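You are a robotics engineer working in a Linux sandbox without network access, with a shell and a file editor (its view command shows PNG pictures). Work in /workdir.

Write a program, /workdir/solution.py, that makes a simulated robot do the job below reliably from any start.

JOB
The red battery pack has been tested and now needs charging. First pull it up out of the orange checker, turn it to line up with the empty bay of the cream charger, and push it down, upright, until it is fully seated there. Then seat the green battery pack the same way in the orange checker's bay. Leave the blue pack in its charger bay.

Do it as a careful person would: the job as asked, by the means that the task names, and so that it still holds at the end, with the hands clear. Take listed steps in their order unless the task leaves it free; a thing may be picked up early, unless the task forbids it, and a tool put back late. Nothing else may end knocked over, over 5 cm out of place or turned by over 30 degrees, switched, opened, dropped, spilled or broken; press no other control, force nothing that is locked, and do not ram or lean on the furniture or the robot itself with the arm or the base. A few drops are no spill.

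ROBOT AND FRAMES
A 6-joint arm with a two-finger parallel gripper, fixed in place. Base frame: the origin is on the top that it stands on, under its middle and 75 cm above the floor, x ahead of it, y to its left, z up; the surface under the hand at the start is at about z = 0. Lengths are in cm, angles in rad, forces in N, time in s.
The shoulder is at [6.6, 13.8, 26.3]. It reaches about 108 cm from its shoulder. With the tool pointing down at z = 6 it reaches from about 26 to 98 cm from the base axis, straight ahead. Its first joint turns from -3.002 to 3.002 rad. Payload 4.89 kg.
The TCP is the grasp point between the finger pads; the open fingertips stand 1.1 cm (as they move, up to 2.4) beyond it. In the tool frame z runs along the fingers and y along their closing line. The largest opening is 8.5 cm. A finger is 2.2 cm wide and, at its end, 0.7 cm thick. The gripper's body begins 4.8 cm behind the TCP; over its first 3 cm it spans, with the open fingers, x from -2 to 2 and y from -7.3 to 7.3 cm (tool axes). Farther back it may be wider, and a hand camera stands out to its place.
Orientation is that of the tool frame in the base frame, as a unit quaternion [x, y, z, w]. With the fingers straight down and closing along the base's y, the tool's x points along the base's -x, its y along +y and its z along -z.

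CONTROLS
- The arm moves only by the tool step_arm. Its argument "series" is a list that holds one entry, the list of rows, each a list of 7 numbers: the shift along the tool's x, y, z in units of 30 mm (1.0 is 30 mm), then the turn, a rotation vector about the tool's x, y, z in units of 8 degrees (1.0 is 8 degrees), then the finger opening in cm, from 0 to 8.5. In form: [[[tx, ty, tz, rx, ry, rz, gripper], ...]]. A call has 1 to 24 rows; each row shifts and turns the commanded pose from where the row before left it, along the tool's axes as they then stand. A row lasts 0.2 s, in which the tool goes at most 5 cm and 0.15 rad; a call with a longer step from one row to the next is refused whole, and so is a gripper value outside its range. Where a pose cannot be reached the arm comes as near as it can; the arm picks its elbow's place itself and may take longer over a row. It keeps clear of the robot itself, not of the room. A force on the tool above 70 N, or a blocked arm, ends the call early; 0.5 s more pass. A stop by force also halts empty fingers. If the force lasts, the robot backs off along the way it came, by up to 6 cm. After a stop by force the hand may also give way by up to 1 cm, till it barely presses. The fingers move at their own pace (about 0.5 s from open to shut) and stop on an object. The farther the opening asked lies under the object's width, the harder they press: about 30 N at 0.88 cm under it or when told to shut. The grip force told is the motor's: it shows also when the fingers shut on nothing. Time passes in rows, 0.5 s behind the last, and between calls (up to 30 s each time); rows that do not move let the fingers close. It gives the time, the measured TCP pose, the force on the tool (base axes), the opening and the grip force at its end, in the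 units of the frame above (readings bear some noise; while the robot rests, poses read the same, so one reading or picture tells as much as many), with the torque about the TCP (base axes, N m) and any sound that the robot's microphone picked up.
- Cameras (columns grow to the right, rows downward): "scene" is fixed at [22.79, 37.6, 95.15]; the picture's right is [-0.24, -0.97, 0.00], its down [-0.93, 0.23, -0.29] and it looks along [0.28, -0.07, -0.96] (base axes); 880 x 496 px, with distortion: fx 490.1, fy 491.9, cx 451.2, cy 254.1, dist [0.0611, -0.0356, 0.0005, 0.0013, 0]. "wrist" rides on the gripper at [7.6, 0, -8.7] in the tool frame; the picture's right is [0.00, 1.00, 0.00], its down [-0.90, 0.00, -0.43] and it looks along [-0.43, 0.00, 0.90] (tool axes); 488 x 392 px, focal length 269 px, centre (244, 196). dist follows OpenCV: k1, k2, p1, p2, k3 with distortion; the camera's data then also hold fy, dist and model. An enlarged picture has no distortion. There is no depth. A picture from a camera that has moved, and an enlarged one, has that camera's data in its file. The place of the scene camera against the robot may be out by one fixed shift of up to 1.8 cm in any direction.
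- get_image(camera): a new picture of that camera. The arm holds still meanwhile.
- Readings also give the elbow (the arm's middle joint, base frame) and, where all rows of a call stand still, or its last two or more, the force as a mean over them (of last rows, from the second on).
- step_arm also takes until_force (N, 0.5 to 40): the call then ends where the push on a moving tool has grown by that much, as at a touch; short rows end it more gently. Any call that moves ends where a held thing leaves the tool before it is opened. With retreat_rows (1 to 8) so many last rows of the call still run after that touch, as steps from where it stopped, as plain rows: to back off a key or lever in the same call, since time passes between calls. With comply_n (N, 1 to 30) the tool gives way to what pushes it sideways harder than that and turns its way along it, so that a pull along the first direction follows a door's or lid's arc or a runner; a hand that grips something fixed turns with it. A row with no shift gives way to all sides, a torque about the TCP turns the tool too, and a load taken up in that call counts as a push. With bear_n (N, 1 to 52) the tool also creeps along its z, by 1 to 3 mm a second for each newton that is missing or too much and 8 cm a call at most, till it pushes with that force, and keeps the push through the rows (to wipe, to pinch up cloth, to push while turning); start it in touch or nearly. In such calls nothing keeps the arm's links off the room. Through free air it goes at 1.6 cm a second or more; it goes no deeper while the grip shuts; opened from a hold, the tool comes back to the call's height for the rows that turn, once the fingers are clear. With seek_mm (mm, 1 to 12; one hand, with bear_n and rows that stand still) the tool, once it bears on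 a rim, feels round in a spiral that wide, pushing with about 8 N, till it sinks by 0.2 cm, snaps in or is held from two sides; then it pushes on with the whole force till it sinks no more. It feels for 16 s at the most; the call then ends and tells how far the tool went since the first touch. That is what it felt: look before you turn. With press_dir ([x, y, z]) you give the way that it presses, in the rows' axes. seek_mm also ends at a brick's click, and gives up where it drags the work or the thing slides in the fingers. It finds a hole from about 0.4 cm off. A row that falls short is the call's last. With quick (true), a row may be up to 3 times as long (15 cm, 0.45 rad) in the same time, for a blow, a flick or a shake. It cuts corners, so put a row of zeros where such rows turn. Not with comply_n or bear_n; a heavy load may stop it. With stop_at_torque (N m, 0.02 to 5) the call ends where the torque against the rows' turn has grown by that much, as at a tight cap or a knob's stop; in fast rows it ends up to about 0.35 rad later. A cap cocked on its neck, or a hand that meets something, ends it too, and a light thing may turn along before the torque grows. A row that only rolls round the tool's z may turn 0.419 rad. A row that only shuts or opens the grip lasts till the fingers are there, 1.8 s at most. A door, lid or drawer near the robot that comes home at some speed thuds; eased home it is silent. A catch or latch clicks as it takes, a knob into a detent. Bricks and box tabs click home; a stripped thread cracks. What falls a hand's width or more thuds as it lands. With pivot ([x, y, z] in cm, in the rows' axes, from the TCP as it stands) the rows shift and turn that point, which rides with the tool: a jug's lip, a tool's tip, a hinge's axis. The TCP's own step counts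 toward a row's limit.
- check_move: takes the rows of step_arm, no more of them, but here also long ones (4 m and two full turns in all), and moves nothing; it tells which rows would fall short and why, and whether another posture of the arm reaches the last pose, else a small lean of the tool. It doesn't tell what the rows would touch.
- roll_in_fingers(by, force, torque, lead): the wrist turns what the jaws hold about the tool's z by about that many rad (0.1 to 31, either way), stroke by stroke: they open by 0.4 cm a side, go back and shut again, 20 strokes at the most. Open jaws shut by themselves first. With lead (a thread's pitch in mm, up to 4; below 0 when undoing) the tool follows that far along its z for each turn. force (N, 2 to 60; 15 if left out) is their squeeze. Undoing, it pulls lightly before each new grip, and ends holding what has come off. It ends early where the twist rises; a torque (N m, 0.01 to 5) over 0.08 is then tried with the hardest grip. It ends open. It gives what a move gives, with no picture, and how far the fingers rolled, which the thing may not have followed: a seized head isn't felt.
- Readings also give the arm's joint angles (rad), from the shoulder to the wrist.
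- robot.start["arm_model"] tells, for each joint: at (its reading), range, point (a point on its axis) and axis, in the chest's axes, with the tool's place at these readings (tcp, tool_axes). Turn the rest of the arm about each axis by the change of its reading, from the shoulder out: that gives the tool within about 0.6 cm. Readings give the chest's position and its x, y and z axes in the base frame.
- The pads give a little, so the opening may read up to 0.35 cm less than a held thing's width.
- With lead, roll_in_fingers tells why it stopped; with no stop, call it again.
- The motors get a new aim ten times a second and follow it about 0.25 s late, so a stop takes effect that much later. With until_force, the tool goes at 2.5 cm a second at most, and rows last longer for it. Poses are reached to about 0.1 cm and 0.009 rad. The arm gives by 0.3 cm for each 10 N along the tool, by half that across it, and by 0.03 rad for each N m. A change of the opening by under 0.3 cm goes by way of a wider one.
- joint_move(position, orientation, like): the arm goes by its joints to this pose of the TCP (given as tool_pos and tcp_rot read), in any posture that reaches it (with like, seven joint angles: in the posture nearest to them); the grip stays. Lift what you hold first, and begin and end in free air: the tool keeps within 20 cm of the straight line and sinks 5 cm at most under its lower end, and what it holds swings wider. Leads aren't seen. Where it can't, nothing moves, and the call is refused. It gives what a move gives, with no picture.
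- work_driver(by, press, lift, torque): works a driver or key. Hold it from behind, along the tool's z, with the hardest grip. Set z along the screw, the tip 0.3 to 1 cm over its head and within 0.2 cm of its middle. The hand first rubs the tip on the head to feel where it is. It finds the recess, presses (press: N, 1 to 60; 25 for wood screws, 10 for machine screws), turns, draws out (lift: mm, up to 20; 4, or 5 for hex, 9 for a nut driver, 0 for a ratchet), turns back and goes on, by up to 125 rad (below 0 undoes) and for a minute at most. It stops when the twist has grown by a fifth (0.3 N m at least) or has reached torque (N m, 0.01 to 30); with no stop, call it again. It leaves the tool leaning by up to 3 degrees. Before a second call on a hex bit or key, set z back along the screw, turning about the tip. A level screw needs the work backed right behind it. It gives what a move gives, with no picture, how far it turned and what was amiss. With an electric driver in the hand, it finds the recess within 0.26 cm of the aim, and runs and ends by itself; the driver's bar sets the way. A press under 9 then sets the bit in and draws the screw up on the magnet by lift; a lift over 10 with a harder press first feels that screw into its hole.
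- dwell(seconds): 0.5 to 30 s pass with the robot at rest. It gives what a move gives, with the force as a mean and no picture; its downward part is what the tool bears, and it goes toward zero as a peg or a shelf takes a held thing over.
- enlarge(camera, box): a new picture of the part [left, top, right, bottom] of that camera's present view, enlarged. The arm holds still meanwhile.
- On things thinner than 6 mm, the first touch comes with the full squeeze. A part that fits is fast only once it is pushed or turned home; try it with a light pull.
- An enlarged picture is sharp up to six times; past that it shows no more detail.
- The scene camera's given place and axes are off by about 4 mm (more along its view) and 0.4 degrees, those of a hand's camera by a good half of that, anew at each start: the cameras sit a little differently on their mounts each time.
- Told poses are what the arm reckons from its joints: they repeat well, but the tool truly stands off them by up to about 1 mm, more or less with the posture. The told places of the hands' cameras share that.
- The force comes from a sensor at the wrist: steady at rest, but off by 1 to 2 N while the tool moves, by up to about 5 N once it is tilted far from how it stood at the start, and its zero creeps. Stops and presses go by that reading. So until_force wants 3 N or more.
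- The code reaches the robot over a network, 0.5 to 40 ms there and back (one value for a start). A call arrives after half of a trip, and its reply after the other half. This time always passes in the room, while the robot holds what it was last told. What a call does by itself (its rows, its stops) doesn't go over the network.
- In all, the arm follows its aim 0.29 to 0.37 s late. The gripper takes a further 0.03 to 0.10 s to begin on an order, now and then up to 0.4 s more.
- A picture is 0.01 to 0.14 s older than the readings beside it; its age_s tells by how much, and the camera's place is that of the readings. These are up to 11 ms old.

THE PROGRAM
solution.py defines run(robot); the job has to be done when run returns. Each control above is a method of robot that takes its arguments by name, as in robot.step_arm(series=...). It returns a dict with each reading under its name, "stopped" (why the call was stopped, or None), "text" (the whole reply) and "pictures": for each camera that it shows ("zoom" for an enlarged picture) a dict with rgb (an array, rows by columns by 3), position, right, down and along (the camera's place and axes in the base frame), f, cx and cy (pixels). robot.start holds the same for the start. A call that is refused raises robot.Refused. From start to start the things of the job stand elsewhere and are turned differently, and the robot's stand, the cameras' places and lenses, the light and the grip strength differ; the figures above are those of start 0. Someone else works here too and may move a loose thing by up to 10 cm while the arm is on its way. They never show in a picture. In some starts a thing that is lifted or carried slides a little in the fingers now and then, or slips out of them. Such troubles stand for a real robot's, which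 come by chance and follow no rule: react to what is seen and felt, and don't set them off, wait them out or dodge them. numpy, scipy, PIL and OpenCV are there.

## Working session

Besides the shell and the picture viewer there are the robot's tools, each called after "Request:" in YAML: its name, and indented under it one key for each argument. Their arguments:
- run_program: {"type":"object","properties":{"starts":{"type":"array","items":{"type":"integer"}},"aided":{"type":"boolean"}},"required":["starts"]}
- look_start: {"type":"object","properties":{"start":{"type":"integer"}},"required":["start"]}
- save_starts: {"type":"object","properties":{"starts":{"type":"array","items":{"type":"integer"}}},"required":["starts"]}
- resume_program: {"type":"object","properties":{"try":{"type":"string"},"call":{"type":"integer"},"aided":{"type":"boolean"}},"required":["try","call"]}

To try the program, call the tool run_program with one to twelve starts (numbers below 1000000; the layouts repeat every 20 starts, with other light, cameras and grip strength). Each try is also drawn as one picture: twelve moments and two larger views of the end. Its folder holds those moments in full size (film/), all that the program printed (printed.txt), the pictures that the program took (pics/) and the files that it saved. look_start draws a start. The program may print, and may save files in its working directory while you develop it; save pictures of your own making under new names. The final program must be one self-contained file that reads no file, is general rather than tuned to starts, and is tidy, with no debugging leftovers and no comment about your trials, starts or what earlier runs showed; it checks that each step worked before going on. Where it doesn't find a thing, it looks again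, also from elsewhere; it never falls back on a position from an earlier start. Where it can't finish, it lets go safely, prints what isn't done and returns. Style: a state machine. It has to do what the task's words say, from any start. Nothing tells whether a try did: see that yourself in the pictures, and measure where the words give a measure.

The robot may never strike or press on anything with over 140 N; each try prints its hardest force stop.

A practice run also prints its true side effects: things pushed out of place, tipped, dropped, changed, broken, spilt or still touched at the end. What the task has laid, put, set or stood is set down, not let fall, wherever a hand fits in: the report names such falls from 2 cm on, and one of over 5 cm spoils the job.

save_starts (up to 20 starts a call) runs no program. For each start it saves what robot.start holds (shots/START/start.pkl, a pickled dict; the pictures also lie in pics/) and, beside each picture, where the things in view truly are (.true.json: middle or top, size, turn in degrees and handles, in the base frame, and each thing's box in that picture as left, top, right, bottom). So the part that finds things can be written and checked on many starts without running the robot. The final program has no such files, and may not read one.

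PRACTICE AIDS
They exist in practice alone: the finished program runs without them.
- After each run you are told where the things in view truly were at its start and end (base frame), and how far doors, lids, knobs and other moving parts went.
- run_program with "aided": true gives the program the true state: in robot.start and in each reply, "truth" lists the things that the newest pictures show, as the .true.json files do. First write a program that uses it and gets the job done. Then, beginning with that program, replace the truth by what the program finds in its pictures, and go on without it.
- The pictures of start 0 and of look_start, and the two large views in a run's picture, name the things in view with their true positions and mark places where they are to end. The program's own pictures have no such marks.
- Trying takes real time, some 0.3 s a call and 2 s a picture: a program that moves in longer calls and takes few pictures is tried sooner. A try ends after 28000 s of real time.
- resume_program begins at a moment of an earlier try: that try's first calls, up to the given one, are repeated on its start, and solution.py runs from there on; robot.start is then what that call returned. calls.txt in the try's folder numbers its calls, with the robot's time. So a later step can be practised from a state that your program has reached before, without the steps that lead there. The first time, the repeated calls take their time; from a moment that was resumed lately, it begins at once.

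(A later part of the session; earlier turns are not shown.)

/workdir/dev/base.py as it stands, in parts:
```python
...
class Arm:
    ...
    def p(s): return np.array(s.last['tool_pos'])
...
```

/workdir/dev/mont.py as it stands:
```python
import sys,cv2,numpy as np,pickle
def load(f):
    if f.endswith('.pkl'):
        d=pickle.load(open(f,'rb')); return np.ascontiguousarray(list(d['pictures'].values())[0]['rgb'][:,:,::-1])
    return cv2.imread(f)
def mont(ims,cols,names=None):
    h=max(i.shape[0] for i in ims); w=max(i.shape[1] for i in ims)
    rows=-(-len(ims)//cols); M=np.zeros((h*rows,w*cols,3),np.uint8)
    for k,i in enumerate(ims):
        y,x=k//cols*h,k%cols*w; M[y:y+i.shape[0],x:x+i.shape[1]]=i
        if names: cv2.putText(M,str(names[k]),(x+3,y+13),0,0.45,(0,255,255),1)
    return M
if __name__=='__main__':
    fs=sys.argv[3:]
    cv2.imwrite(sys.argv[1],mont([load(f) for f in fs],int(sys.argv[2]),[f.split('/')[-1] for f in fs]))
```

Request:
run_program:
  starts: [9]
  aided: true

```text
start 9: the program ran to its end; ended at 6 s after 12 calls; force stops 0; side effects: none; picture: runs/004_start9/film.png
truly, at the start (base frame, cm): battery pack middle [8.0, 84.2, 5.2], turned 0.0 degrees; second charger bay top [28.2, 92.0, 1.6], turned -90.0 degrees; battery pack middle [10.6, 55.8, 3.6], turned 67.0 degrees; checker bay top [8.0, 84.2, 1.6], turned 0.0 degrees; bench scale tare button middle [17.4, 63.0, 1.9], slid to -0.0 (shut 0.0, open 0.2); checker button middle [8.0, 78.2, 1.8], slid to -0.0 (shut 0.0, open 0.2); pack checker middle [8.0, 81.6, 1.9], turned 0.0 degrees
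truly, at the end (base frame, cm): battery pack middle [8.0, 84.2, 5.2], turned 0.0 degrees; second charger bay top [28.2, 92.0, 1.6], turned -90.0 degrees; battery pack middle [10.6, 55.8, 3.6], turned 67.0 degrees; charger switch middle [24.2, 91.3, 2.2], slid to 0.0 (shut 0.0, open 1.0); battery pack middle [28.2, 98.0, 5.2], turned -90.0 degrees; pack charger middle [26.1, 95.0, 1.9], turned -90.0 degrees; pack charger plug middle [31.0, 110.8, 12.0], turned 0.0 degrees; pack charger cord middle [29.7, 107.2, 2.6]; pack checker middle [8.0, 81.6, 1.9], turned 0.0 degrees; bench scale middle [26.0, 68.5, 0.9], turned -90.0 degrees; checker button middle [8.0, 78.2, 1.8], slid to -0.0 (shut 0.0, open 0.2); board brush middle [43.0, 74.0, 1.7], turned -90.0 degrees; nut middle [52.3, 84.8, 16.2], turned -36.0 degrees; wing nut middle [52.3, 94.5, 16.7], turned -78.0 degrees; screw terminal middle [51.3, 92.9, 1.7], turned -90.0 degrees; long screw middle [51.2, 102.4, 16.0], turned -96.0 degrees
truly, parts that move: bench scale tare button slides from 0 (shut) to 2 (open) mm: -0 at the start, -0 to -0 on the way, -0 at the end; checker button slides from 0 (shut) to 2 (open) mm: -0 at the start, -0 to -0 on the way, -0 at the end; charger switch slides from 0 (shut) to 10 (open) mm: 0 at the start, 0 to 0 on the way, 0 at the end
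t the base axes)', 'would fall short': 'row 1 (row 1: joint 3 at its end (1 is at the shoulder); short by 5.1 cm and 0.0 rad; no clear posture reaches the last pose from here; it does with the tool turned by [0.524, 0.0, 0.0] rad about the base axes)'}
[28.2, 89, 14] {'stopped': None, 'text': 'every row is in reach', 'every row is in reach': ''}
[35, 89, 14] {'stopped': None, 'text': 'would fall short: row 1 (row 1: joint 3 at its end (1 is at the shoulder); short by 2.3 cm and 0.0 rad; no clear posture reaches the last pose from here; it does with the tool turned by [0.524, 0.0, 0.0] rad about the base axes)', 'would fall short': 'row 1 (row 1: joint 3 at its end (1 is at the shoulder); short by 2.3 cm and 0.0 rad; no clear posture reaches the last pose from here; it does with the tool turned by [0.524, 0.0, 0.0] rad about the base axes)'}
go [28.2 92.  14. ] 90 0
  t 4.5 [26.59, 89.51, 14.35] [0.708, -0.706, 0.0, -0.002] F [0.2, -0.2, 0.3] M [0.01, 0.0, 0.01] w 8.52 0.1 None None []
clock: 4.5
tool_pos: [26.59, 89.51, 14.35]
tcp_rot: [0.708, -0.706, 0.0, -0.002]
ft_force: [0.2, -0.2, 0.3]
moment: [0.01, 0.0, 0.01]
gripper_width: 8.52
gripper_force: 0.1
joint angles: [1.199, 1.408, 0.0, 0.026, 1.438, 1.573, -0.375]
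elbow: [20.6, 39.28, 33.2]
out of reach, approached as far as the arm can: row 4 (row 4: joint 3 at its end (1 is at the shoulder); short by 3.0 cm and 0.0 rad)
joints allow a turn about the tool's z of: [3.316, -2.618]
chest position: [0.0, 0.0, 26.28]
chest axes: [[1.0, 0.0, 0.0], [0.0, 1.0, 0.0], [0.0, 0.0, 1.0]]
go [28.2 92.  14. ] 90 0
  t 5.4 [26.64, 89.57, 14.35] [0.708, -0.706, 0.0, -0.003] F [-0.2, 0.3, -0.4] M [-0.04, -0.06, -0.01] w 8.52 0.1 None None []
clock: 5.4
tool_pos: [26.64, 89.57, 14.35]
tcp_rot: [0.708, -0.706, 0.0, -0.003]
ft_force: [-0.2, 0.3, -0.4]
moment: [-0.04, -0.06, -0.01]
gripper_width: 8.52
gripper_force: 0.1
joint angles: [1.197, 1.412, 0.0, 0.019, 1.438, 1.571, -0.375]
elbow: [20.6, 39.31, 32.98]
out of reach, approached as far
ref it found no way there; nothing moved
go [28.2 92.  12. ] 90 0
  t 6.2 [26.78, 89.65, 14.16] [0.708, -0.706, -0.002, -0.004] F [0.3, -0.3, 0.4] M [0.05, 0.04, 0.01] w 8.52 0.2 None None []
clock: 6.2
tool_pos: [26.78, 89.65, 14.16]
tcp_rot: [0.708, -0.706, -0.002, -0.004]
ft_force: [0.3, -0.3, 0.4]
moment: [0.05, 0.04, 0.01]
gripper_width: 8.52
gripper_force: 0.2
joint angles: [1.197, 1.415, 0.0, 0.019, 1.443, 1.571, -0.377]
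elbow: [20.71, 39.3, 32.9]
out of reach, approached as far a
```

```bash
cd /workdir; python3 -c "
import pickle,numpy as np
for s in (0,3,9,14,19):
    m=pickle.load(open(f'shots/{s}/start.pkl','rb'))['arm_model']; P=np.array(m['point']); print(s,P[0],np.linalg.norm(np.diff(P,axis=0),axis=1).round(2),np.round(m['at'],2),np.linalg.norm(P[-1]-m['tcp']))
"
cat > dev/ortho.py <<'E'
import pickle,numpy as np,cv2,sys
sys.path.insert(0,'dev')
from mont import mont
def ortho(f,c,yaw,z,xr,yr,s=60):
    P=list(pickle.load(open(f,'rb'))['pictures'].values())[0]
    xs=np.arange(xr[0]*s,xr[1]*s)/s; ys=np.arange(yr[1]*s,yr[0]*s,-1)/s
    X,Y=np.meshgrid(xs,ys); a=np.radians(yaw)
    W=np.stack([c[0]+X*np.cos(a)-Y*np.sin(a),c[1]+X*np.sin(a)+Y*np.cos(a),X*0+z],-1)-P['position']
    d=W@P['along']; u=P['cx']+P['f']*(W@P['right'])/d-.5; v=P['cy']+P['f']*(W@P['down'])/d-.5
    im=cv2.remap(np.ascontiguousarray(P['rgb'][:,:,::-1]),u.astype('f4'),v.astype('f4'),cv2.INTER_CUBIC)
    for x in range(int(xr[0]),int(xr[1])+1):
        for y in range(int(yr[0]),int(yr[1])+1):
            cv2.circle(im,(int((x-xr[0])*s),int((yr[1]-y)*s)),3 if x==0 or y==0 else 1,(0,255,0),-1)
    return im
R='runs/002_start0/'
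ims=[ortho(R+'30_empty_z.pkl',(54.6,50.3),-45,z,(-4,4),(-8,3),50) for z in (1.6,3.8)]+[ortho('runs/003_start10/13_fallen.pkl',(17.4,84.8),-28,2.2,(-4,4),(-5,5),50)]
i2=[ortho(R+'18_bay_z.pkl',(74.4,41.6),-135,z,(-10,4),(-7,3),50) for z in (1.6,3.8)]
A=mont(ims,3);B=mont(i2,2)
cv2.imwrite('dev/a.png',mont([A,B],1))
E
python3 dev/ortho.py
```

```text
0 [6. 0. 0.] [13.8   0.   44.48 39.2  12.7  14.14] [-0.04 -0.21  0.    2.    1.79  1.57 -0.04] 14.209999999999999
3 [6. 0. 0.] [13.8   0.   44.48 39.2  12.7  14.15] [0.37 0.02 0.   1.87 1.89 1.57 0.37] 14.200007042251775
9 [6. 0. 0.] [13.8   0.   44.48 39.21 12.69 14.14] [1.6  0.22 0.   1.73 1.96 1.57 1.6 ] 14.210045742361281
14 [6. 0. 0.] [13.8   0.   44.48 39.19 12.7  14.14] [1.99 0.23 0.   1.57 1.8  1.57 1.98] 14.200059859028764
19 [6. 0. 0.] [13.8   0.   44.48 39.19 12.69 14.14] [-1.88 -0.09  0.    2.01  1.92  1.57 -1.88] 14.200003521126325
```

View /workdir/dev/a.png

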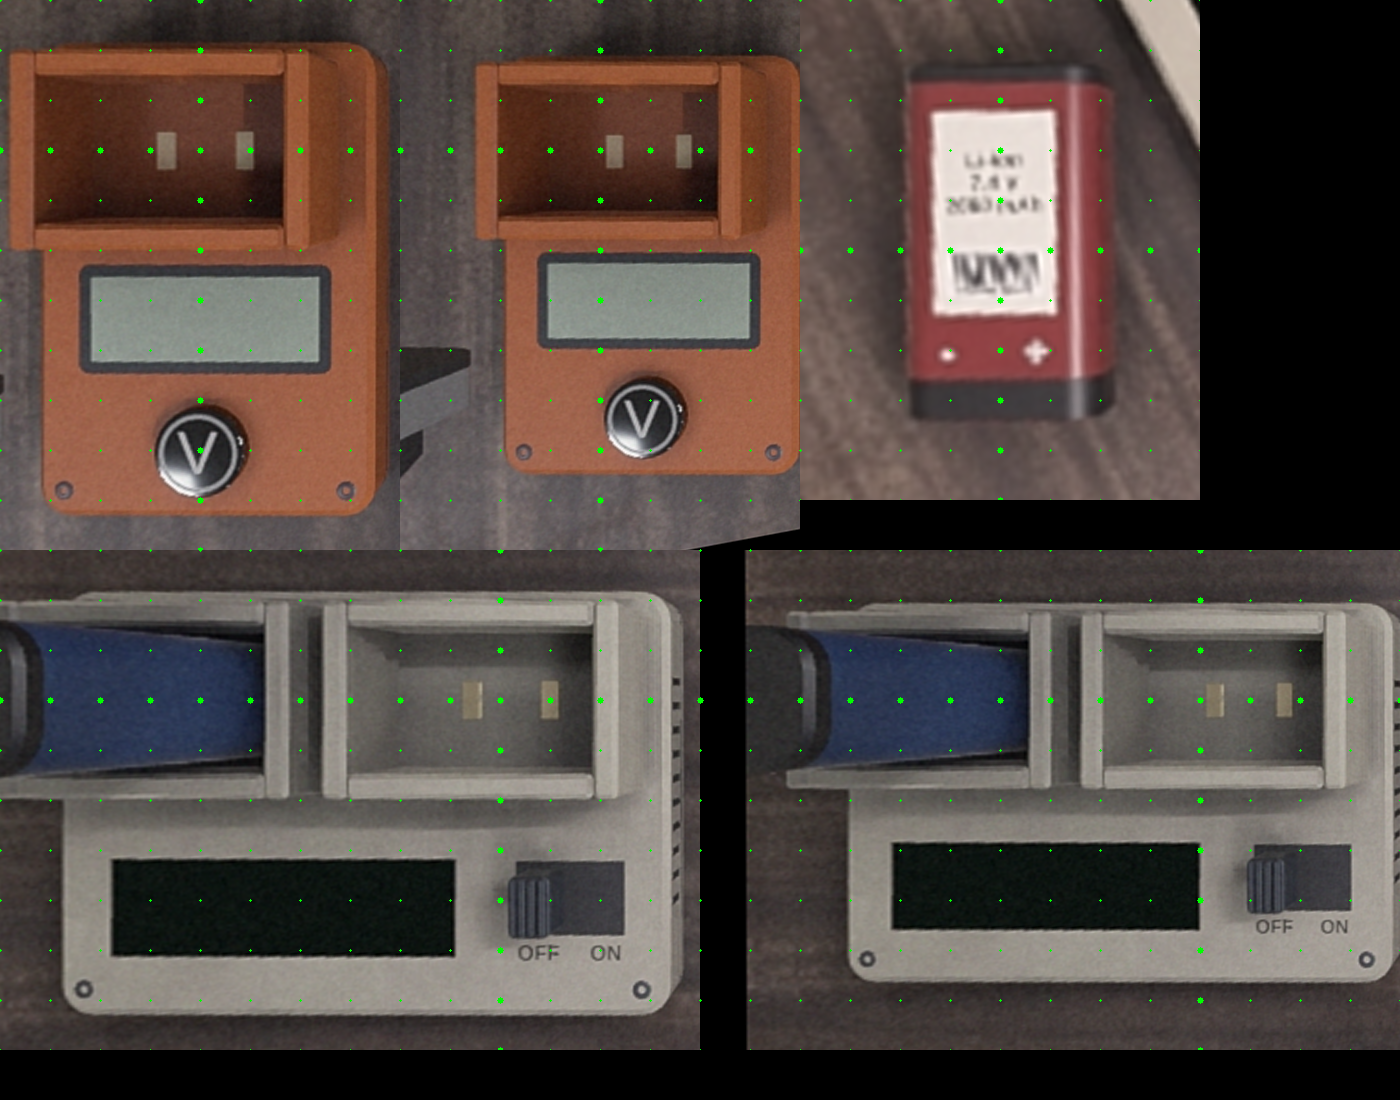

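```bash
cd /workdir; cat > dev/col.py <<'E'
import pickle,numpy as np,glob,cv2
np.set_printoptions(precision=2,suppress=True,linewidth=200)
def samp(f,c,yaw,loc):
    d=pickle.load(open(f,'rb'));P=list(d['pictures'].values())[0]; a=np.radians(yaw)
    W=np.array([c[0]+loc[0]*np.cos(a)-loc[1]*np.sin(a),c[1]+loc[0]*np.sin(a)+loc[1]*np.cos(a),loc[2]])-P['position']
    z=W@P['along'];u=int(P['cx']+P['f']*(W@P['right'])/z);v=int(P['cy']+P['f']*(W@P['down'])/z)
    return P['rgb'][v-2:v+3,u-2:u+3].reshape(-1,3).mean(0).round().astype(int)
for s in range(1,11):
    R=f'runs/003_start{s}/'; T=pickle.load(open(R+'00_survey.pkl','rb'))['truth']; r,b,g=T[:3]
    g0=[t for t in __import__('json').load(open(f'shots/{s}/pics/000_scene.true.json'))['things']][2]
    last=pickle.load(open(sorted(glob.glob(R+'*.pkl'))[10],'rb'))['truth'][2]
    hz=sorted(glob.glob(R+'*hover_z.pkl'))
    print(s,'red',samp(hz[0],r['centre'],r['yaw'],(2,0,7)),'or',samp(hz[0],r['centre'],r['yaw'],(2,-6,1.6)),'lcd',samp(hz[0],r['centre'],r['yaw'],(0,-3.4,1.6)),'cap',samp(hz[0],r['centre'],r['yaw'],(0,0,8.8)),'tab',samp(hz[0],r['centre'],r['yaw'],(6,3,0)),'cream',samp(R+'02_charger.pkl',b['top'],b['yaw'],(-2,-5.8,1.6)),'green',samp(hz[1],g['centre'],g['yaw'],(2,0,4)) if len(hz)>1 else '',samp(hz[1],g['centre'],g['yaw'],(-2,0,4)) if len(hz)>1 else '', g0['centre']==last['centre'])
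E
python3 dev/col.py
```

```text
1 red [86 37 35] or [155  93  69] lcd [127 133 122] cap [49 48 49] tab [75 65 62] cream [129 121 112] green   True
2 red [115  53  51] or [185 117  82] lcd [159 167 156] cap [59 58 61] tab [101  88  85] cream [171 164 155] green [61 61 62] [64 87 70] True
3 red [107  50  47] or [168 108  72] lcd [141 151 137] cap [51 52 52] tab [93 83 76] cream [169 165 151] green [61 62 61] [51 62 48] True
4 red [108  50  49] or [180 112  81] lcd [151 160 150] cap [57 56 60] tab [94 85 82] cream [149 145 137] green   True
5 red [105  47  43] or [185 110  79] lcd [155 154 141] cap [64 60 59] tab [95 79 74] cream [144 132 120] green [56 52 51] [57 70 58] True
6 red [99 43 42] or [166  98  70] lcd [137 141 133] cap [51 50 53] tab [82 69 67] cream [142 132 125] green [47 43 45] [47 63 51] True
7 red [105  49  49] or [175 115  82] lcd [146 161 153] cap [54 57 60] tab [79 74 72] cream [145 147 141] green   True
8 red [124  56  54] or [197 122  83] lcd [164 170 157] cap [60 59 60] tab [105  91  85] cream [175 167 155] green [61 59 59] [68 96 76] True
9 red [94 43 42] or [165 103  74] lcd [136 146 135] cap [52 53 54] tab [83 75 71] cream [150 146 136] green [63 63 65] [49 63 51] True
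10 red [131  59  57] or [216 128  91] lcd [181 182 170] cap [69 66 68] tab [109  93  90] cream [191 177 166] green   True
```

```bash
mkdir -p /workdir/dev/parts; cd /workdir/dev/parts; cat > 1_geometry.py <<'E'
"""Move the red battery pack from the checker to the charger, then seat the green one in the checker.

The file goes from geometry over seeing, kinematics and planning to the state machine at its end.
Lengths are in cm, angles in rad; a pose is a 4 x 4 matrix in the base frame unless named otherwise.
"""
from dataclasses import dataclass, field
from itertools import product

import cv2
import numpy as np
from scipy.ndimage import gaussian_filter1d
from scipy.optimize import least_squares
from scipy.spatial.transform import Rotation

# ------------------------------------------------------------------------------------------------
# Geometry
# ------------------------------------------------------------------------------------------------

X, Y, Z = np.eye(3)
DEG = np.pi / 180
TOOL_DOWN = np.diag([-1.0, 1.0, -1.0])


def turn(rotvec):
    return Rotation.from_rotvec(rotvec).as_matrix()


def rotvec_of(rotation):
    return Rotation.from_matrix(rotation).as_rotvec()


def pose(position=(0, 0, 0), rotation=None):
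    result = np.eye(4)
    result[:3, 3] = position
    if rotation is not None:
        result[:3, :3] = rotation
    return result


def inverse(frame):
    return pose(-frame[:3, :3].T @ frame[:3, 3], frame[:3, :3].T)


def apply(frame, points):
    return np.asarray(points, float) @ frame[:3, :3].T + frame[:3, 3]


def shifted(frame, offset):
    return pose(frame[:3, 3] + offset, frame[:3, :3])


def at_height(frame, height):
    return shifted(frame, (height - frame[2, 3]) * Z)


def unit(vector):
    return vector / max(np.linalg.norm(vector), 1e-9)


def wrap(angle):
    return (angle + np.pi) % (2 * np.pi) - np.pi


def angle_between(a, b):
    return np.arctan2(np.linalg.norm(np.cross(a, b)), a @ b)


def swing(a, b):
    """The rotation vector of the shortest turn that takes direction a to direction b."""
    return unit(np.cross(a, b)) * angle_between(a, b)


def distance(a, b):
    return np.linalg.norm(a[:3, 3] - b[:3, 3])


def twist(a, b):
    return np.linalg.norm(rotvec_of(a[:3, :3].T @ b[:3, :3]))


def yaw_of(frame):
    return np.arctan2(frame[1, 0], frame[0, 0])


def tilt_of(frame):
    return angle_between(frame[:3, 2], Z)


def segment_distance(point, a, b):
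    share = np.clip((point - a) @ (b - a) / max((b - a) @ (b - a), 1e-9), 0, 1)
    return np.linalg.norm(a + share * (b - a) - point)


def slab_entry(origin, direction, half):
    """Where rays enter the solid |coordinate| <= half (last axis), or infinity where they miss."""
    rate = 1 / np.where(np.abs(direction) < 1e-6, 1e-6, direction)
    middle, spread = -origin * rate, half * np.abs(rate)
    enter, leave = (middle - spread).max(-1), (middle + spread).min(-1)
    return np.where((enter < leave) & (leave > 0), enter, np.inf)


class Box:
    """A box given by two corners in some frame."""

    def __init__(self, frame, corner, opposite):
        corner, opposite = np.array(corner, float), np.array(opposite, float)
        self.to_local = inverse(frame @ pose((corner + opposite) / 2))
        self.half = np.abs(opposite - corner) / 2

    def depth(self, origin, rays):
        return slab_entry(apply(self.to_local, origin), rays @ self.to_local[:3, :3].T, self.half)

    def gap(self, points):
        outside = np.abs(apply(self.to_local, points)) - self.half
        return np.linalg.norm(np.maximum(outside, 0), axis=-1).min()


# ------------------------------------------------------------------------------------------------
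# The shapes of the things
# ------------------------------------------------------------------------------------------------

# A pack's frame: origin in its middle, x along its width, z up, label and +/- marks on the -y face.
PACK_HALF = np.array([2.0, 1.1, 3.6])
PACK_ROUNDING = 0.7
PACK_BEVEL = 0.08
SLEEVE_SPAN = (-2.8, 3.25)
LABEL_RECT = (-1.27, 1.27, -1.33, 2.85)
PACK_CORNERS = np.array(list(product((-1, 1), repeat=3))) * PACK_HALF

# A device's frame: origin on the bench under its middle, z up, display and +/- marks toward -y.
DECK_HEIGHT = 1.6
RIM_HEIGHT = 3.8
BAY_INNER = np.array([2.25, 1.35])
BAY_OUTER = np.array([2.7, 1.8])
BENCH_RGB = (95, 82, 78)
BRIGHTER = np.ones(3) / np.sqrt(3)
ANY_CHANGE = np.zeros(3)
TINT = {"red": unit(np.array([1.0, -1.0, -0.15])), "green": unit(np.array([-1.0, 1.0, 0.0]))}


def rectangle_edges(rect, height, contrast, trim, spacing=0.25):
    """Edge samples round a level rectangle (x0, x1, y0, y1).

    Each sample holds a point, the edge's direction, the way to the inner side, and the change of
    colour from the outer to the inner side.
    """
    x0, x1, y0, y1 = rect
    corners = np.array([[x0, y0, height], [x1, y0, height], [x1, y1, height], [x0, y1, height]])
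    samples = []
    for a, b in zip(corners, np.roll(corners, -1, axis=0)):
        along, length = unit(b - a), np.linalg.norm(b - a)
        for s in np.linspace(trim, length - trim, int((length - 2 * trim) / spacing) + 1):
            samples.append([a + s * along, along, np.cross(Z, along), contrast])
    return np.array(samples)


def facing_away(edges, eye):
    return edges[((eye - edges[:, 0]) * edges[:, 2]).sum(1) > 0]


@dataclass
class Device:
    """The checker or the charger: a flat body with walled bays, a display and one control."""

    name: str
    rgb: tuple
    half: tuple
    bays: tuple
    control: tuple
    panels: tuple
    frame: np.ndarray = None

    def seat(self, bay):
        """The pose of a pack that is fully seated in that bay."""
        return self.frame @ pose([*self.bays[bay], DECK_HEIGHT + PACK_HALF[2]])

    def boxes(self, frame=None):
        frame = self.frame if frame is None else frame
        (hx, hy), (cx, cy) = self.half, self.control
        (ix, iy), (ox, oy) = BAY_INNER, BAY_OUTER
        boxes = [Box(frame, (-hx, -hy, 0), (hx, hy, DECK_HEIGHT)),
                 Box(frame, (cx - 0.9, cy - 0.9, 0), (cx + 0.9, cy + 0.9, 2.6))]
        for (x, y), side in product(self.bays, (-1, 1)):
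            bay = frame @ pose([x, y, 0])
            boxes.append(Box(bay, (side * ix, -oy, 0), (side * ox, oy, RIM_HEIGHT)))
            boxes.append(Box(bay, (-ox, side * iy, 0), (ox, side * oy, RIM_HEIGHT)))
        return boxes

    def edges(self, eye):
        hx, hy = self.half
        outline = rectangle_edges((-hx, hx, -hy, hy), DECK_HEIGHT - 0.15,
                                  unit(np.subtract(self.rgb, BENCH_RGB)), trim=0.9)
        edges = [facing_away(outline, eye)]
        for rect, rgb, around in self.panels:
            edges.append(rectangle_edges(rect, DECK_HEIGHT + 0.03, unit(np.subtract(rgb, around)),
                                         trim=0.25))
        return np.concatenate(edges)

    def top_view(self, x, y):
        """The colours that the device shows from above at points of its own frame."""
        def within(x0, x1, y0, y1):
            return (x > x0) & (x < x1) & (y > y0) & (y < y1)

        image = np.full(x.shape + (3,), BENCH_RGB, np.float32)
        image[within(-self.half[0], self.half[0], -self.half[1], self.half[1])] = self.rgb
        for bx, by in self.bays:
            image[(np.abs(x - bx) < BAY_INNER[0]) & (np.abs(y - by) < BAY_INNER[1])] *= 0.55
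        for rect, rgb, _ in self.panels:
            image[within(*rect)] = rgb
        image[np.hypot(x - self.control[0], y - self.control[1]) < 0.85] = 65
        return image


def new_checker():
    orange, bezel = (180, 98, 58), (55, 55, 60)
    return Device("checker", orange, half=(3.4, 4.8), bays=((0, 2.6),), control=(0, -3.4),
                  panels=(((-2.55, 2.55, -1.9, 0.3), bezel, orange),
                          ((-2.35, 2.35, -1.7, 0.1), (150, 160, 148), bezel)))


def new_charger():
    cream = (170, 165, 152)
    return Device("charger", cream, half=(6.2, 4.3), bays=((-3, 2.1), (3, 2.1)), control=(3.7, -1.9),
                  panels=(((-5.0, 2.0, -3.1, -1.1), (12, 18, 14), cream),
                          ((3.2, 5.4, -2.65, -1.15), (65, 65, 72), cream)))


def pack_edges(eye, colour):
    """Edge samples of the pack's outline, sleeve and label as seen from a point of its frame."""
    tint, core = TINT[colour], PACK_HALF[:2] - PACK_ROUNDING
    rim = []
    for angle in np.arange(0, 360, 18) * DEG:
        normal = np.array([np.cos(angle), np.sin(angle), 0]).round(9)
        spans = [[np.sign(n) * c] if n else np.linspace(-c, c, int(c / 0.1))
                 for n, c in zip(normal, core)]
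        rim += [(np.array([x, y, 0]) + PACK_ROUNDING * normal, normal) for x, y in product(*spans)]

    samples = []
    for (point, normal), (end, border) in product(rim, zip((-1, 1), SLEEVE_SPAN)):
        along = np.cross(Z, normal)
        facing = normal @ unit(eye - point - border * Z)
        if facing > 0.15:
            samples.append([point + border * Z, along, -end * Z, tint])
        if (facing > 0) != (end * eye[2] > PACK_HALF[2]):
            corner = point + end * PACK_HALF[2] * Z - PACK_BEVEL * (normal + end * Z)
            samples.append([corner, along, -normal, ANY_CHANGE])

    for signs, side in product(product((-1, 1), repeat=2), (-1, 1)):
        centre = np.append(core * signs, 0)
        dx, dy = (eye - centre)[:2]
        if np.hypot(dx, dy) > PACK_ROUNDING:
            angle = np.arctan2(dy, dx) + side * np.arccos(PACK_ROUNDING / np.hypot(dx, dy))
            normal = np.array([np.cos(angle), np.sin(angle), 0])
            if (normal[:2] * signs >= 0).all():
                samples += [[centre + PACK_ROUNDING * normal + z * Z, Z, -normal, tint]
                            for z in np.arange(SLEEVE_SPAN[0] + 0.2, SLEEVE_SPAN[1] - 0.1, 0.25)]

    if unit(eye + PACK_HALF[1] * Y)[1] < -0.2:
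        label = rectangle_edges(LABEL_RECT, PACK_HALF[1], BRIGHTER, trim=0.3, spacing=0.35)
        label[:, :3] = label[:, :3] @ turn(X * np.pi / 2).T
        samples += list(label)
    return np.array(samples)


def pack_box(frame):
    return Box(frame, -PACK_HALF, PACK_HALF)


def lowest_point(pack):
    """The height of the lowest point of a pack at that pose."""
    core = PACK_HALF - [PACK_ROUNDING, PACK_ROUNDING, 0]
    return pack[2, 3] - np.abs(pack[2, :3]) @ core - PACK_ROUNDING * np.hypot(*pack[2, :2])


def tip_reach(opening):
    """How far the fingertips stand beyond the TCP; they swing forward as they shut."""
    return np.sqrt(5.7 ** 2 - (opening / 2 - 0.55) ** 2) - 3.27


def hand_blocks(opening):
    """The hand as pairs of box corners in the tool frame."""
    y, tip = opening / 2, tip_reach(opening)
    blocks = [((-2.2, -7.3, -9), (2.2, 7.3, -4.8))]
    for side in (-1, 1):
        blocks += [((-1.1, side * y, tip - 1.8), (1.1, side * (y + 0.8), tip)),
                   ((-1.2, side * y, tip - 3.9), (1.2, side * (y + 1.9), tip - 1.8)),
                   ((-2.0, side * min(y, 1.3), -4.8), (2.0, side * (y + 3.8), tip - 4.6)),
                   ((-2.0, side * y, tip - 4.6), (2.0, side * (y + 2.4), tip - 3.9))]
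    return blocks

E
cat > 2_vision.py <<'E'

# ------------------------------------------------------------------------------------------------
# Seeing
# ------------------------------------------------------------------------------------------------

ON_BENCH = [0, 1, 5]
IN_FINGERS = [0, 2, 4]
ANY_WAY = [0, 1, 2, 3, 4, 5]
MOUNT_SPREAD = np.array([0.3, 0.3, 0.4, 0.006, 0.006, 0.006])


@dataclass
class Calibration:
    """What has been learnt about a camera: where it sits against its told pose, and its cast."""

    mount: np.ndarray = field(default_factory=pose)
    gains: np.ndarray = field(default_factory=lambda: np.ones(3))


def ramp(value, zero, one):
    return np.clip((value - zero) / (one - zero), 0, 1)


class View:
    """A picture as from a pinhole camera, with the boxes of the hand that stand in its way."""

    def __init__(self, picture, calibration, hand=()):
        self.f, self.centre = picture["f"], np.array([picture["cx"], picture["cy"]]) - 0.5
        self.raw = np.ascontiguousarray(picture["rgb"])
        if picture.get("dist") is not None:
            ideal = np.array([[self.f, 0, self.centre[0]], [0, self.f, self.centre[1]], [0, 0, 1]])
            lens = ideal.copy()
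            lens[1, 1] = picture.get("fy", self.f)
            self.raw = cv2.undistort(self.raw, lens, np.array(picture["dist"], float), None, ideal)
        self.rgb = (self.raw * calibration.gains).astype(np.float32)
        self.size = np.array(self.rgb.shape[1::-1])
        axes = np.column_stack([picture["right"], picture["down"], picture["along"]])
        self.told = pose(picture["position"], turn(rotvec_of(axes)))
        self.calibration, self.hand = calibration, list(hand)

    @property
    def camera(self):
        return self.told @ self.calibration.mount

    @property
    def eye(self):
        return self.camera[:3, 3]

    def project(self, points):
        local = apply(inverse(self.camera), points)
        return self.centre + self.f * local[..., :2] / np.maximum(local[..., 2:], 0.1)

    def rays(self, pixels):
        flat = (np.asarray(pixels) - self.centre) / self.f
        local = np.concatenate([flat, np.ones_like(flat[..., :1])], axis=-1)
        return local / np.linalg.norm(local, axis=-1, keepdims=True) @ self.camera[:3, :3].T

    def at_level(self, pixel, height):
        ray = self.rays(pixel)
        return self.eye + ray * (height - self.eye[2]) / min(ray[2], -0.05)

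    def free_depth(self, rays, boxes):
        depths = [box.depth(self.eye, rays) for box in self.hand + list(boxes)]
        return np.min(depths, axis=0) if depths else np.full(rays.shape[:-1], np.inf)

    def shows(self, points, boxes=()):
        pixels, offsets = self.project(points), points - self.eye
        ranges = np.linalg.norm(offsets, axis=-1)
        in_picture = ((pixels > 3) & (pixels < self.size - 4)).all(-1)
        return in_picture & (self.free_depth(offsets / ranges[..., None], boxes) > ranges - 0.4)

    def colours_at(self, pixels):
        pixels = pixels.astype(np.float32)
        return cv2.remap(self.rgb, pixels[..., 0], pixels[..., 1], cv2.INTER_LINEAR,
                         borderMode=cv2.BORDER_REPLICATE)

    def from_above(self, centre, radius, height, cell):
        """The picture laid onto a level plane: its colours and the points that they belong to."""
        steps = np.arange(-radius, radius, cell)
        x, y = np.meshgrid(centre[0] + steps, centre[1] + steps)
        points = np.stack([x, y, np.full_like(x, height)], axis=-1)
        return self.colours_at(self.project(points)), points

    def likeness(self, colour):
        """Maps from 0 to 1 of how much each pixel looks like a pack's sleeve, label and cap."""
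        r, g, b = np.moveaxis(np.log(cv2.GaussianBlur(self.rgb, (0, 0), 1.0) + 12), -1, 0)
        light = (r + g + b) / 3
        sleeve = {
            "red": lambda: ramp(r - g, 0.33, 0.5) * ramp((g - b) - 0.2 * (r - g), 0.14, 0.04),
            "green": lambda: (ramp(g - r, 0.04, 0.14) * ramp(g - b, 0.0, 0.08)
                              * ramp(light, 3.35, 3.55) * ramp(light - 2 * (g - r), 4.7, 4.5)),
            "blue": lambda: ramp(b - r, 0.25, 0.4),
        }[colour]()
        label = ramp(light, 4.75, 5.05) * ramp(np.abs(r - b), 0.3, 0.18)
        cap = ramp(np.abs(r - b + 0.02), 0.17, 0.07) * ramp(light, 5.0, 4.6)
        return sleeve, label, cap


def find_edges(view, edges, frame, reach):
    """Seek each edge sample up to reach (cm) across its direction.

    Gives the pixels found, the directions searched along and how marked each find is (0 to 1).
    """
    points = apply(frame, edges[:, 0])
    pixels = view.project(points)
    along, inward = (view.project(points + 0.01 * edges[:, k] @ frame[:3, :3].T) - pixels
                     for k in (1, 2))
    along /= np.linalg.norm(along, axis=1, keepdims=True) + 1e-12
    across = along[:, ::-1] * [-1, 1]
    across *= np.where((across * inward).sum(1, keepdims=True) < 0, -1, 1)

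    span = max(reach * view.f / np.linalg.norm(frame[:3, 3] - view.eye), 2.0)
    offsets = np.arange(-span - 2, span + 2.01, 0.5)
    lines = pixels[:, None] + offsets[None, :, None] * across[:, None]
    profiles = np.mean([view.colours_at(lines + s * along[:, None]) for s in range(-2, 3)], axis=0)
    slopes = 2 * gaussian_filter1d(profiles, 2.0, axis=1, order=1, mode="nearest")
    contrast = edges[:, 3]
    strength = np.where(contrast.any(1, keepdims=True), np.einsum("nkc,nc->nk", slopes, contrast),
                        np.linalg.norm(slopes, axis=2) / 2)
    before, here, after = strength[:, :-2], strength[:, 1:-1], strength[:, 2:]
    peaks = np.where((here > before) & (here >= after), np.maximum(here, 0), 0)
    best = np.arange(len(edges)), (peaks * np.exp(-(offsets[1:-1] / span) ** 2)).argmax(1)
    bend = np.minimum(before[best] - 2 * here[best] + after[best], -1e-6)
    offset = offsets[1:-1][best[1]] + np.clip((before[best] - after[best]) / bend / 4, -0.5, 0.5)
    return pixels + offset[:, None] * across, across, ramp(peaks[best], 0.7, 2.0)


def nudged(frame, freedoms, values, axes):
    """The frame shifted and turned about its own origin, in some of the six ways along axes."""
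    change = np.zeros(6)
    change[freedoms] = values
    return pose(frame[:3, 3] + axes @ change[:3], turn(axes @ change[3:]) @ frame[:3, :3])


def fit_edges(views, edges_from, frame, freedoms, boxes_at, axes=np.eye(3), calibration=None,
              reaches=(0.7, 0.4, 0.2, 0.12, 0.12)):
    """Move a model till its edges lie on those in the views; with a calibration, its mount too.

    Gives the model's pose and the share of its visible edges that the pictures confirm.
    """
    count = len(freedoms)
    for reach in reaches:
        finds = []
        for view in views:
            edges = edges_from(apply(inverse(frame), view.eye))
            edges = edges[view.shows(apply(frame, edges[:, 0]), boxes_at(frame))]
            if len(edges) >= 20:
                finds.append((view, edges[:, 0], *find_edges(view, edges, frame, reach)))
        if not finds:
            return frame, 0.0
        marked = np.concatenate([find[-1] for find in finds])

        def misses(trial):
            return np.concatenate([((view.project(apply(trial, points)) - pixels) * across).sum(1)
                                   for view, points, pixels, across, _ in finds])

        def residuals(values):
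            terms = [0.5 * values[:count]]
            if calibration:
                calibration.mount = pose(values[count:count + 3], turn(values[count + 3:]))
                terms.append(np.repeat(0.25 * values[count:] / MOUNT_SPREAD, 40))
            trial = nudged(frame, freedoms, values[:count], axes)
            return np.concatenate([marked * misses(trial)] + terms)

        values = np.zeros(count)
        if calibration:
            values = np.r_[values, calibration.mount[:3, 3], rotvec_of(calibration.mount[:3, :3])]
        values = least_squares(residuals, values, loss="cauchy", f_scale=0.3 + 4 * reach,
                               x_scale="jac", max_nfev=15).x
        residuals(values)
        frame = nudged(frame, freedoms, values[:count], axes)
    tolerance = np.concatenate([
        np.full(len(points), 0.8 + 0.04 * view.f / np.linalg.norm(frame[:3, 3] - view.eye))
        for view, points, *_ in finds])
    return frame, np.mean((marked > 0.3) & (np.abs(misses(frame)) < tolerance))


def fit_device(views, device, frame, others=(), calibration=None):
    return fit_edges(views, device.edges, frame, ON_BENCH,
                     lambda trial: device.boxes(trial) + list(others), calibration=calibration)


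def match_device(view, device, centre, radius, cell=0.4):
    """Where, near a point, the picture is most like the device's top: that pose and its likeness."""
    image, points = view.from_above(centre, radius + 10, DECK_HEIGHT, cell)
    image[~view.shows(points)] = BENCH_RGB
    image = cv2.GaussianBlur(image, (0, 0), 0.7)
    half = int((np.hypot(*device.half) + 0.5) / cell)
    x, y = np.meshgrid(*[np.arange(-half, half + 1) * cell] * 2)
    best = (None, -1.0)
    for yaw in np.arange(0, 360, 6) * DEG:
        c, s = np.cos(yaw), np.sin(yaw)
        template = cv2.GaussianBlur(device.top_view(c * x + s * y, c * y - s * x), (0, 0), 0.7)
        _, likeness, _, (column, row) = cv2.minMaxLoc(
            cv2.matchTemplate(image, template, cv2.TM_CCOEFF_NORMED))
        if likeness > best[1]:
            best = (pose(points[row + half, column + half] * [1, 1, 0], turn(yaw * Z)), likeness)
    return best


class PackPatch:
    """A grid of rays through a part of a view, to judge which poses of a pack explain its colours."""

    SLABS = np.array([X, Y, Z, unit(X + Y), unit(X - Y)], np.float32)
    HALF = np.array([*PACK_HALF, 1.9, 1.9], np.float32)

    def __init__(self, view, colour, centre, radius, boxes, count=34):
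        size = radius * view.f / np.linalg.norm(centre - view.eye)
        grid = np.stack(np.meshgrid(*[np.linspace(-size, size, count)] * 2), axis=-1).reshape(-1, 2)
        grid = grid[np.linalg.norm(grid, axis=1) <= size] @ turn(0.4 * Z)[:2, :2]
        pixels = np.rint(view.project(centre) + grid).astype(int)
        pixels = pixels[((pixels >= 0) & (pixels < view.size)).all(1)]
        sleeve, label, cap = (m[pixels[:, 1], pixels[:, 0]] for m in view.likeness(colour))
        self.gains = (2 * sleeve - 1 + 0.4 * cap * (1 - sleeve),
                      label - 0.25 - 0.9 * sleeve,
                      0.8 * cap * (1 - sleeve) - 0.35 - 0.65 * sleeve)
        self.eye, self.rays = view.eye, view.rays(pixels).astype(np.float32)
        self.free_depth = view.free_depth(self.rays, boxes) + 0.3
        self.cell_area = (2 * radius / (count - 1)) ** 2

    def score(self, positions, rotations):
        """For each pose, the area (cm2) that agrees with a pack there, less that which doesn't."""
        eyes = np.einsum("ni,nij->nj", self.eye - positions, rotations).astype(np.float32)[:, None]
        rays = self.rays @ rotations.astype(np.float32)
        depth = slab_entry(eyes @ self.SLABS.T, rays @ self.SLABS.T, self.HALF)
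        hit = depth < self.free_depth
        x, y, z = np.moveaxis(eyes + np.where(hit, depth, 0)[..., None] * rays, -1, 0)
        on_cap = (z < SLEEVE_SPAN[0]) | (z > SLEEVE_SPAN[1])
        on_label = (y < 0) & (np.abs(x) < LABEL_RECT[1]) & (z > LABEL_RECT[2]) & (z < LABEL_RECT[3])
        gains = np.where(on_cap, self.gains[2], np.where(on_label, self.gains[1], self.gains[0]))
        return (gains * hit).sum(1) * self.cell_area


def best_poses(patches, guesses, freedoms, axes=np.eye(3), keep=6):
    """Improve the best of some guessed pack poses by a shrinking random search; best first."""
    def score(frames):
        return np.concatenate([
            np.mean([patch.score(part[:, :3, 3], part[:, :3, :3]) for patch in patches], axis=0)
            for part in np.array_split(frames, len(frames) // 200 + 1)])

    random, guesses = np.random.default_rng(0), np.array(guesses)
    spread = np.zeros(6)
    spread[freedoms] = np.array([0.5, 0.5, 0.5, 0.16, 0.16, 0.16])[freedoms]
    seeds = []
    for guess in guesses[np.argsort(-score(guesses))[:20 * keep]]:
        if len(seeds) < keep and all(twist(guess, s) > 0.5 or distance(guess, s) > 1.5 for s in seeds):
            seeds.append(guess)
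    results = []
    for frame in seeds:
        for scale in np.geomspace(1, 0.15, 2 * len(freedoms)):
            changes = random.normal(size=(30, 6)) * spread * scale
            changes[0] = 0
            trials = np.repeat(frame[None], len(changes), axis=0)
            trials[:, :3, 3] += changes[:, :3] @ axes.T
            trials[:, :3, :3] = turn(changes[:, 3:] @ axes.T) @ frame[:3, :3]
            scores = score(trials)
            frame = trials[scores.argmax()]
        results.append((frame, scores.max()))
    return sorted(results, key=lambda result: -result[1])


def colour_spots(view, colour):
    """The middles of the patches of a pack's colour that are of a size to be one, largest first."""
    mask = (view.likeness(colour)[0] > 0.5).astype(np.uint8)
    mask = cv2.morphologyEx(mask, cv2.MORPH_OPEN, np.ones((2, 2), np.uint8))
    mask = cv2.morphologyEx(mask, cv2.MORPH_CLOSE, np.ones((5, 5), np.uint8))
    _, _, stats, middles = cv2.connectedComponentsWithStats(mask)
    spots = []
    for pixels, middle in zip(stats[1:, cv2.CC_STAT_AREA], middles[1:]):
        area = pixels * (np.linalg.norm(view.at_level(middle, 2.5) - view.eye) / view.f) ** 2
        if pixels >= 12 and 0.8 < area < 50:
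            spots.append((area, middle))
    return [middle for _, middle in sorted(spots, key=lambda spot: -spot[0])]


# The ways in which a pack can rest on a level surface: upright, on each of its sides, on its head.
RESTS = ([np.eye(3)] + [turn(Y * np.pi / 2) @ turn(k * Z * np.pi / 2) for k in range(4)]
         + [turn(Y * np.pi)])
YAWS = [turn(yaw * DEG * Z) for yaw in range(0, 360, 20)]


def spot_packs(view, colour, boxes, wanted):
    """Rough poses and scores of what looks like that pack at rest in one view, best first."""
    found = []
    for spot in [s for s in colour_spots(view, colour) if wanted(view.at_level(s, 2.5))][:5]:
        patch = PackPatch(view, colour, view.at_level(spot, 2.5), 6.0, boxes)
        guesses = [pose(view.at_level(spot, np.abs(rest[2]) @ PACK_HALF), yaw @ rest)
                   for rest, yaw in product(RESTS[:5], YAWS)]
        found.append(best_poses([patch], guesses, ON_BENCH)[0])
    return sorted(found, key=lambda result: -result[1])


def fit_pack(views, colour, guesses, freedoms, boxes, axes=np.eye(3), keep=6):
    """The pack's pose from guesses near it, by colours and then by edges, and the edges' support."""
    centre = np.mean([guess[:3, 3] for guess in guesses], axis=0)
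    patches = [PackPatch(view, colour, centre, 6.0, boxes) for view in views]
    fine = [PackPatch(view, colour, centre, 6.0, boxes, count=110) for view in views]
    rough = best_poses(patches, guesses, freedoms, axes, keep)
    if rough[0][1] < 1.0:
        return rough[0][0], 0.0
    results = []
    for frame in [frame for frame, score in rough if score > 0.7 * rough[0][1]]:
        frame, support = fit_edges(views, lambda eye: pack_edges(eye, colour), frame, freedoms,
                                   lambda _: boxes, axes, reaches=(0.35, 0.25, 0.15, 0.12))
        score = np.mean([p.score(frame[None, :3, 3], frame[None, :3, :3])[0] for p in fine])
        results.append((score * (1 + support), frame, support))
    return max(results, key=lambda result: result[0])[1:]


def fit_loose_pack(views, colour, rough, boxes):
    """The pose of a pack that may lie or lean in any way, from views from different sides."""
    slopes = [turn(Y * slope * DEG) for slope in (-30, 0, 30)]
    turns = [yaw @ slope @ rest for yaw, slope, rest in product(YAWS, slopes, RESTS)]
    guesses = [pose(rough[:3, 3] + rise * Z, rotation) for rise, rotation in product((0, 1.5), turns)]
    return fit_pack(views, colour, guesses + [rough], ANY_WAY, boxes, keep=12)

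E
cd /workdir; cat > dev/build.sh <<'E'
cd /workdir; cat dev/parts/*.py > dev/sol.py
E
sh dev/build.sh; cat > dev/t_scene.py <<'E'
import sys,pickle,json,time,os; sys.path.insert(0,'dev')
from sol import *
np.set_printoptions(precision=2,suppress=True,linewidth=200)
for s in sorted(map(int,os.listdir('shots'))):
    d=pickle.load(open(f'shots/{s}/start.pkl','rb')); T=json.load(open(f'shots/{s}/pics/000_scene.true.json'))['things']
    v=View(d['pictures']['scene'],Calibration()); out=[s]; t0=time.time()
    for dev,t,b in ((new_checker(),T[0],0),(new_charger(),T[1],1)):
        f,l=match_device(v,dev,(0,0),110)
        f2,sup=fit_device([v],dev,f); dev.frame=f2
        out+=['|',round(l,2),round(sup,2),(dev.seat(b)[:2,3]-t.get('centre',t.get('top'))[:2]),round(wrap(yaw_of(f2)-t['yaw']*DEG)/DEG,1)]
    print(*out,round(time.time()-t0,1))
E
python3 dev/t_scene.py
```

```text
0 | 0.56 0.99 [-0.58 -0.82] -0.4 | 0.71 0.99 [-0.73 -0.9 ] 0.1 7.5
1 | 0.59 0.88 [ 0.51 -0.62] 0.3 | 0.77 1.0 [ 0.29 -0.81] -0.2 6.9
2 | 0.64 0.93 [-0.57  1.11] -0.6 | 0.61 1.0 [-0.6   0.97] -0.4 6.2
3 | 0.62 1.0 [-0.76  0.29] 0.1 | 0.69 0.88 [-1.02  0.54] -0.2 6.2
4 | 0.59 0.98 [ 0.3 -0.5] -0.1 | 0.7 1.0 [ 0.02 -0.65] -0.3 5.5
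5 | 0.71 0.95 [ 0.56 -0.39] 0.6 | 0.71 0.98 [ 0.21 -0.27] 0.2 6.4
6 | 0.6 0.95 [-0.31 -0.53] -0.1 | 0.72 1.0 [-0.46 -0.39] -0.1 6.3
7 | 0.61 1.0 [-0.46  0.07] -0.0 | 0.66 0.99 [-0.46  0.08] -0.1 6.1
8 | 0.6 0.95 [-0.35 -0.83] 0.5 | 0.7 1.0 [-0.52 -0.83] 0.1 5.3
9 | 0.66 0.93 [0.58 0.19] 0.3 | 0.66 0.88 [ 0.43 -0.02] 0.0 5.1
10 | 0.57 0.89 [ 0.58 -0.55] -0.7 | 0.58 0.88 [ 0.47 -0.78] -0.3 5.9
11 | 0.6 1.0 [-0.46 -0.83] 0.2 | 0.71 1.0 [-0.56 -0.71] 0.3 6.6
12 | 0.57 0.98 [ 0.5  -0.27] -0.6 | 0.7 1.0 [ 0.27 -0.44] 0.1 6.5
13 | 0.65 0.88 [ 0.72 -0.73] -0.4 | 0.65 0.88 [ 0.45 -1.05] -0.3 7.2
14 | 0.59 0.83 [0.89 0.83] -0.5 | 0.58 0.98 [0.88 0.84] 0.0 5.5
15 | 0.6 0.81 [ 0.04 -1.49] -0.7 | 0.62 0.89 [-0.11 -1.84] -0.3 5.8
16 | 0.58 0.93 [-0.88  0.84] 0.1 | 0.69 0.88 [-1.09  1.16] 0.4 5.6
17 | 0.58 1.0 [0.66 0.73] 0.6 | 0.73 1.0 [0.63 0.86] 0.2 5.9
18 | 0.61 0.91 [-0.41 -0.39] -0.5 | 0.68 0.92 [-0.51 -0.63] -0.4 5.6
19 | 0.71 0.84 [ 0.52 -0.37] 1.3 | 0.71 1.0 [ 0.72 -0.28] -0.1 6.8
```

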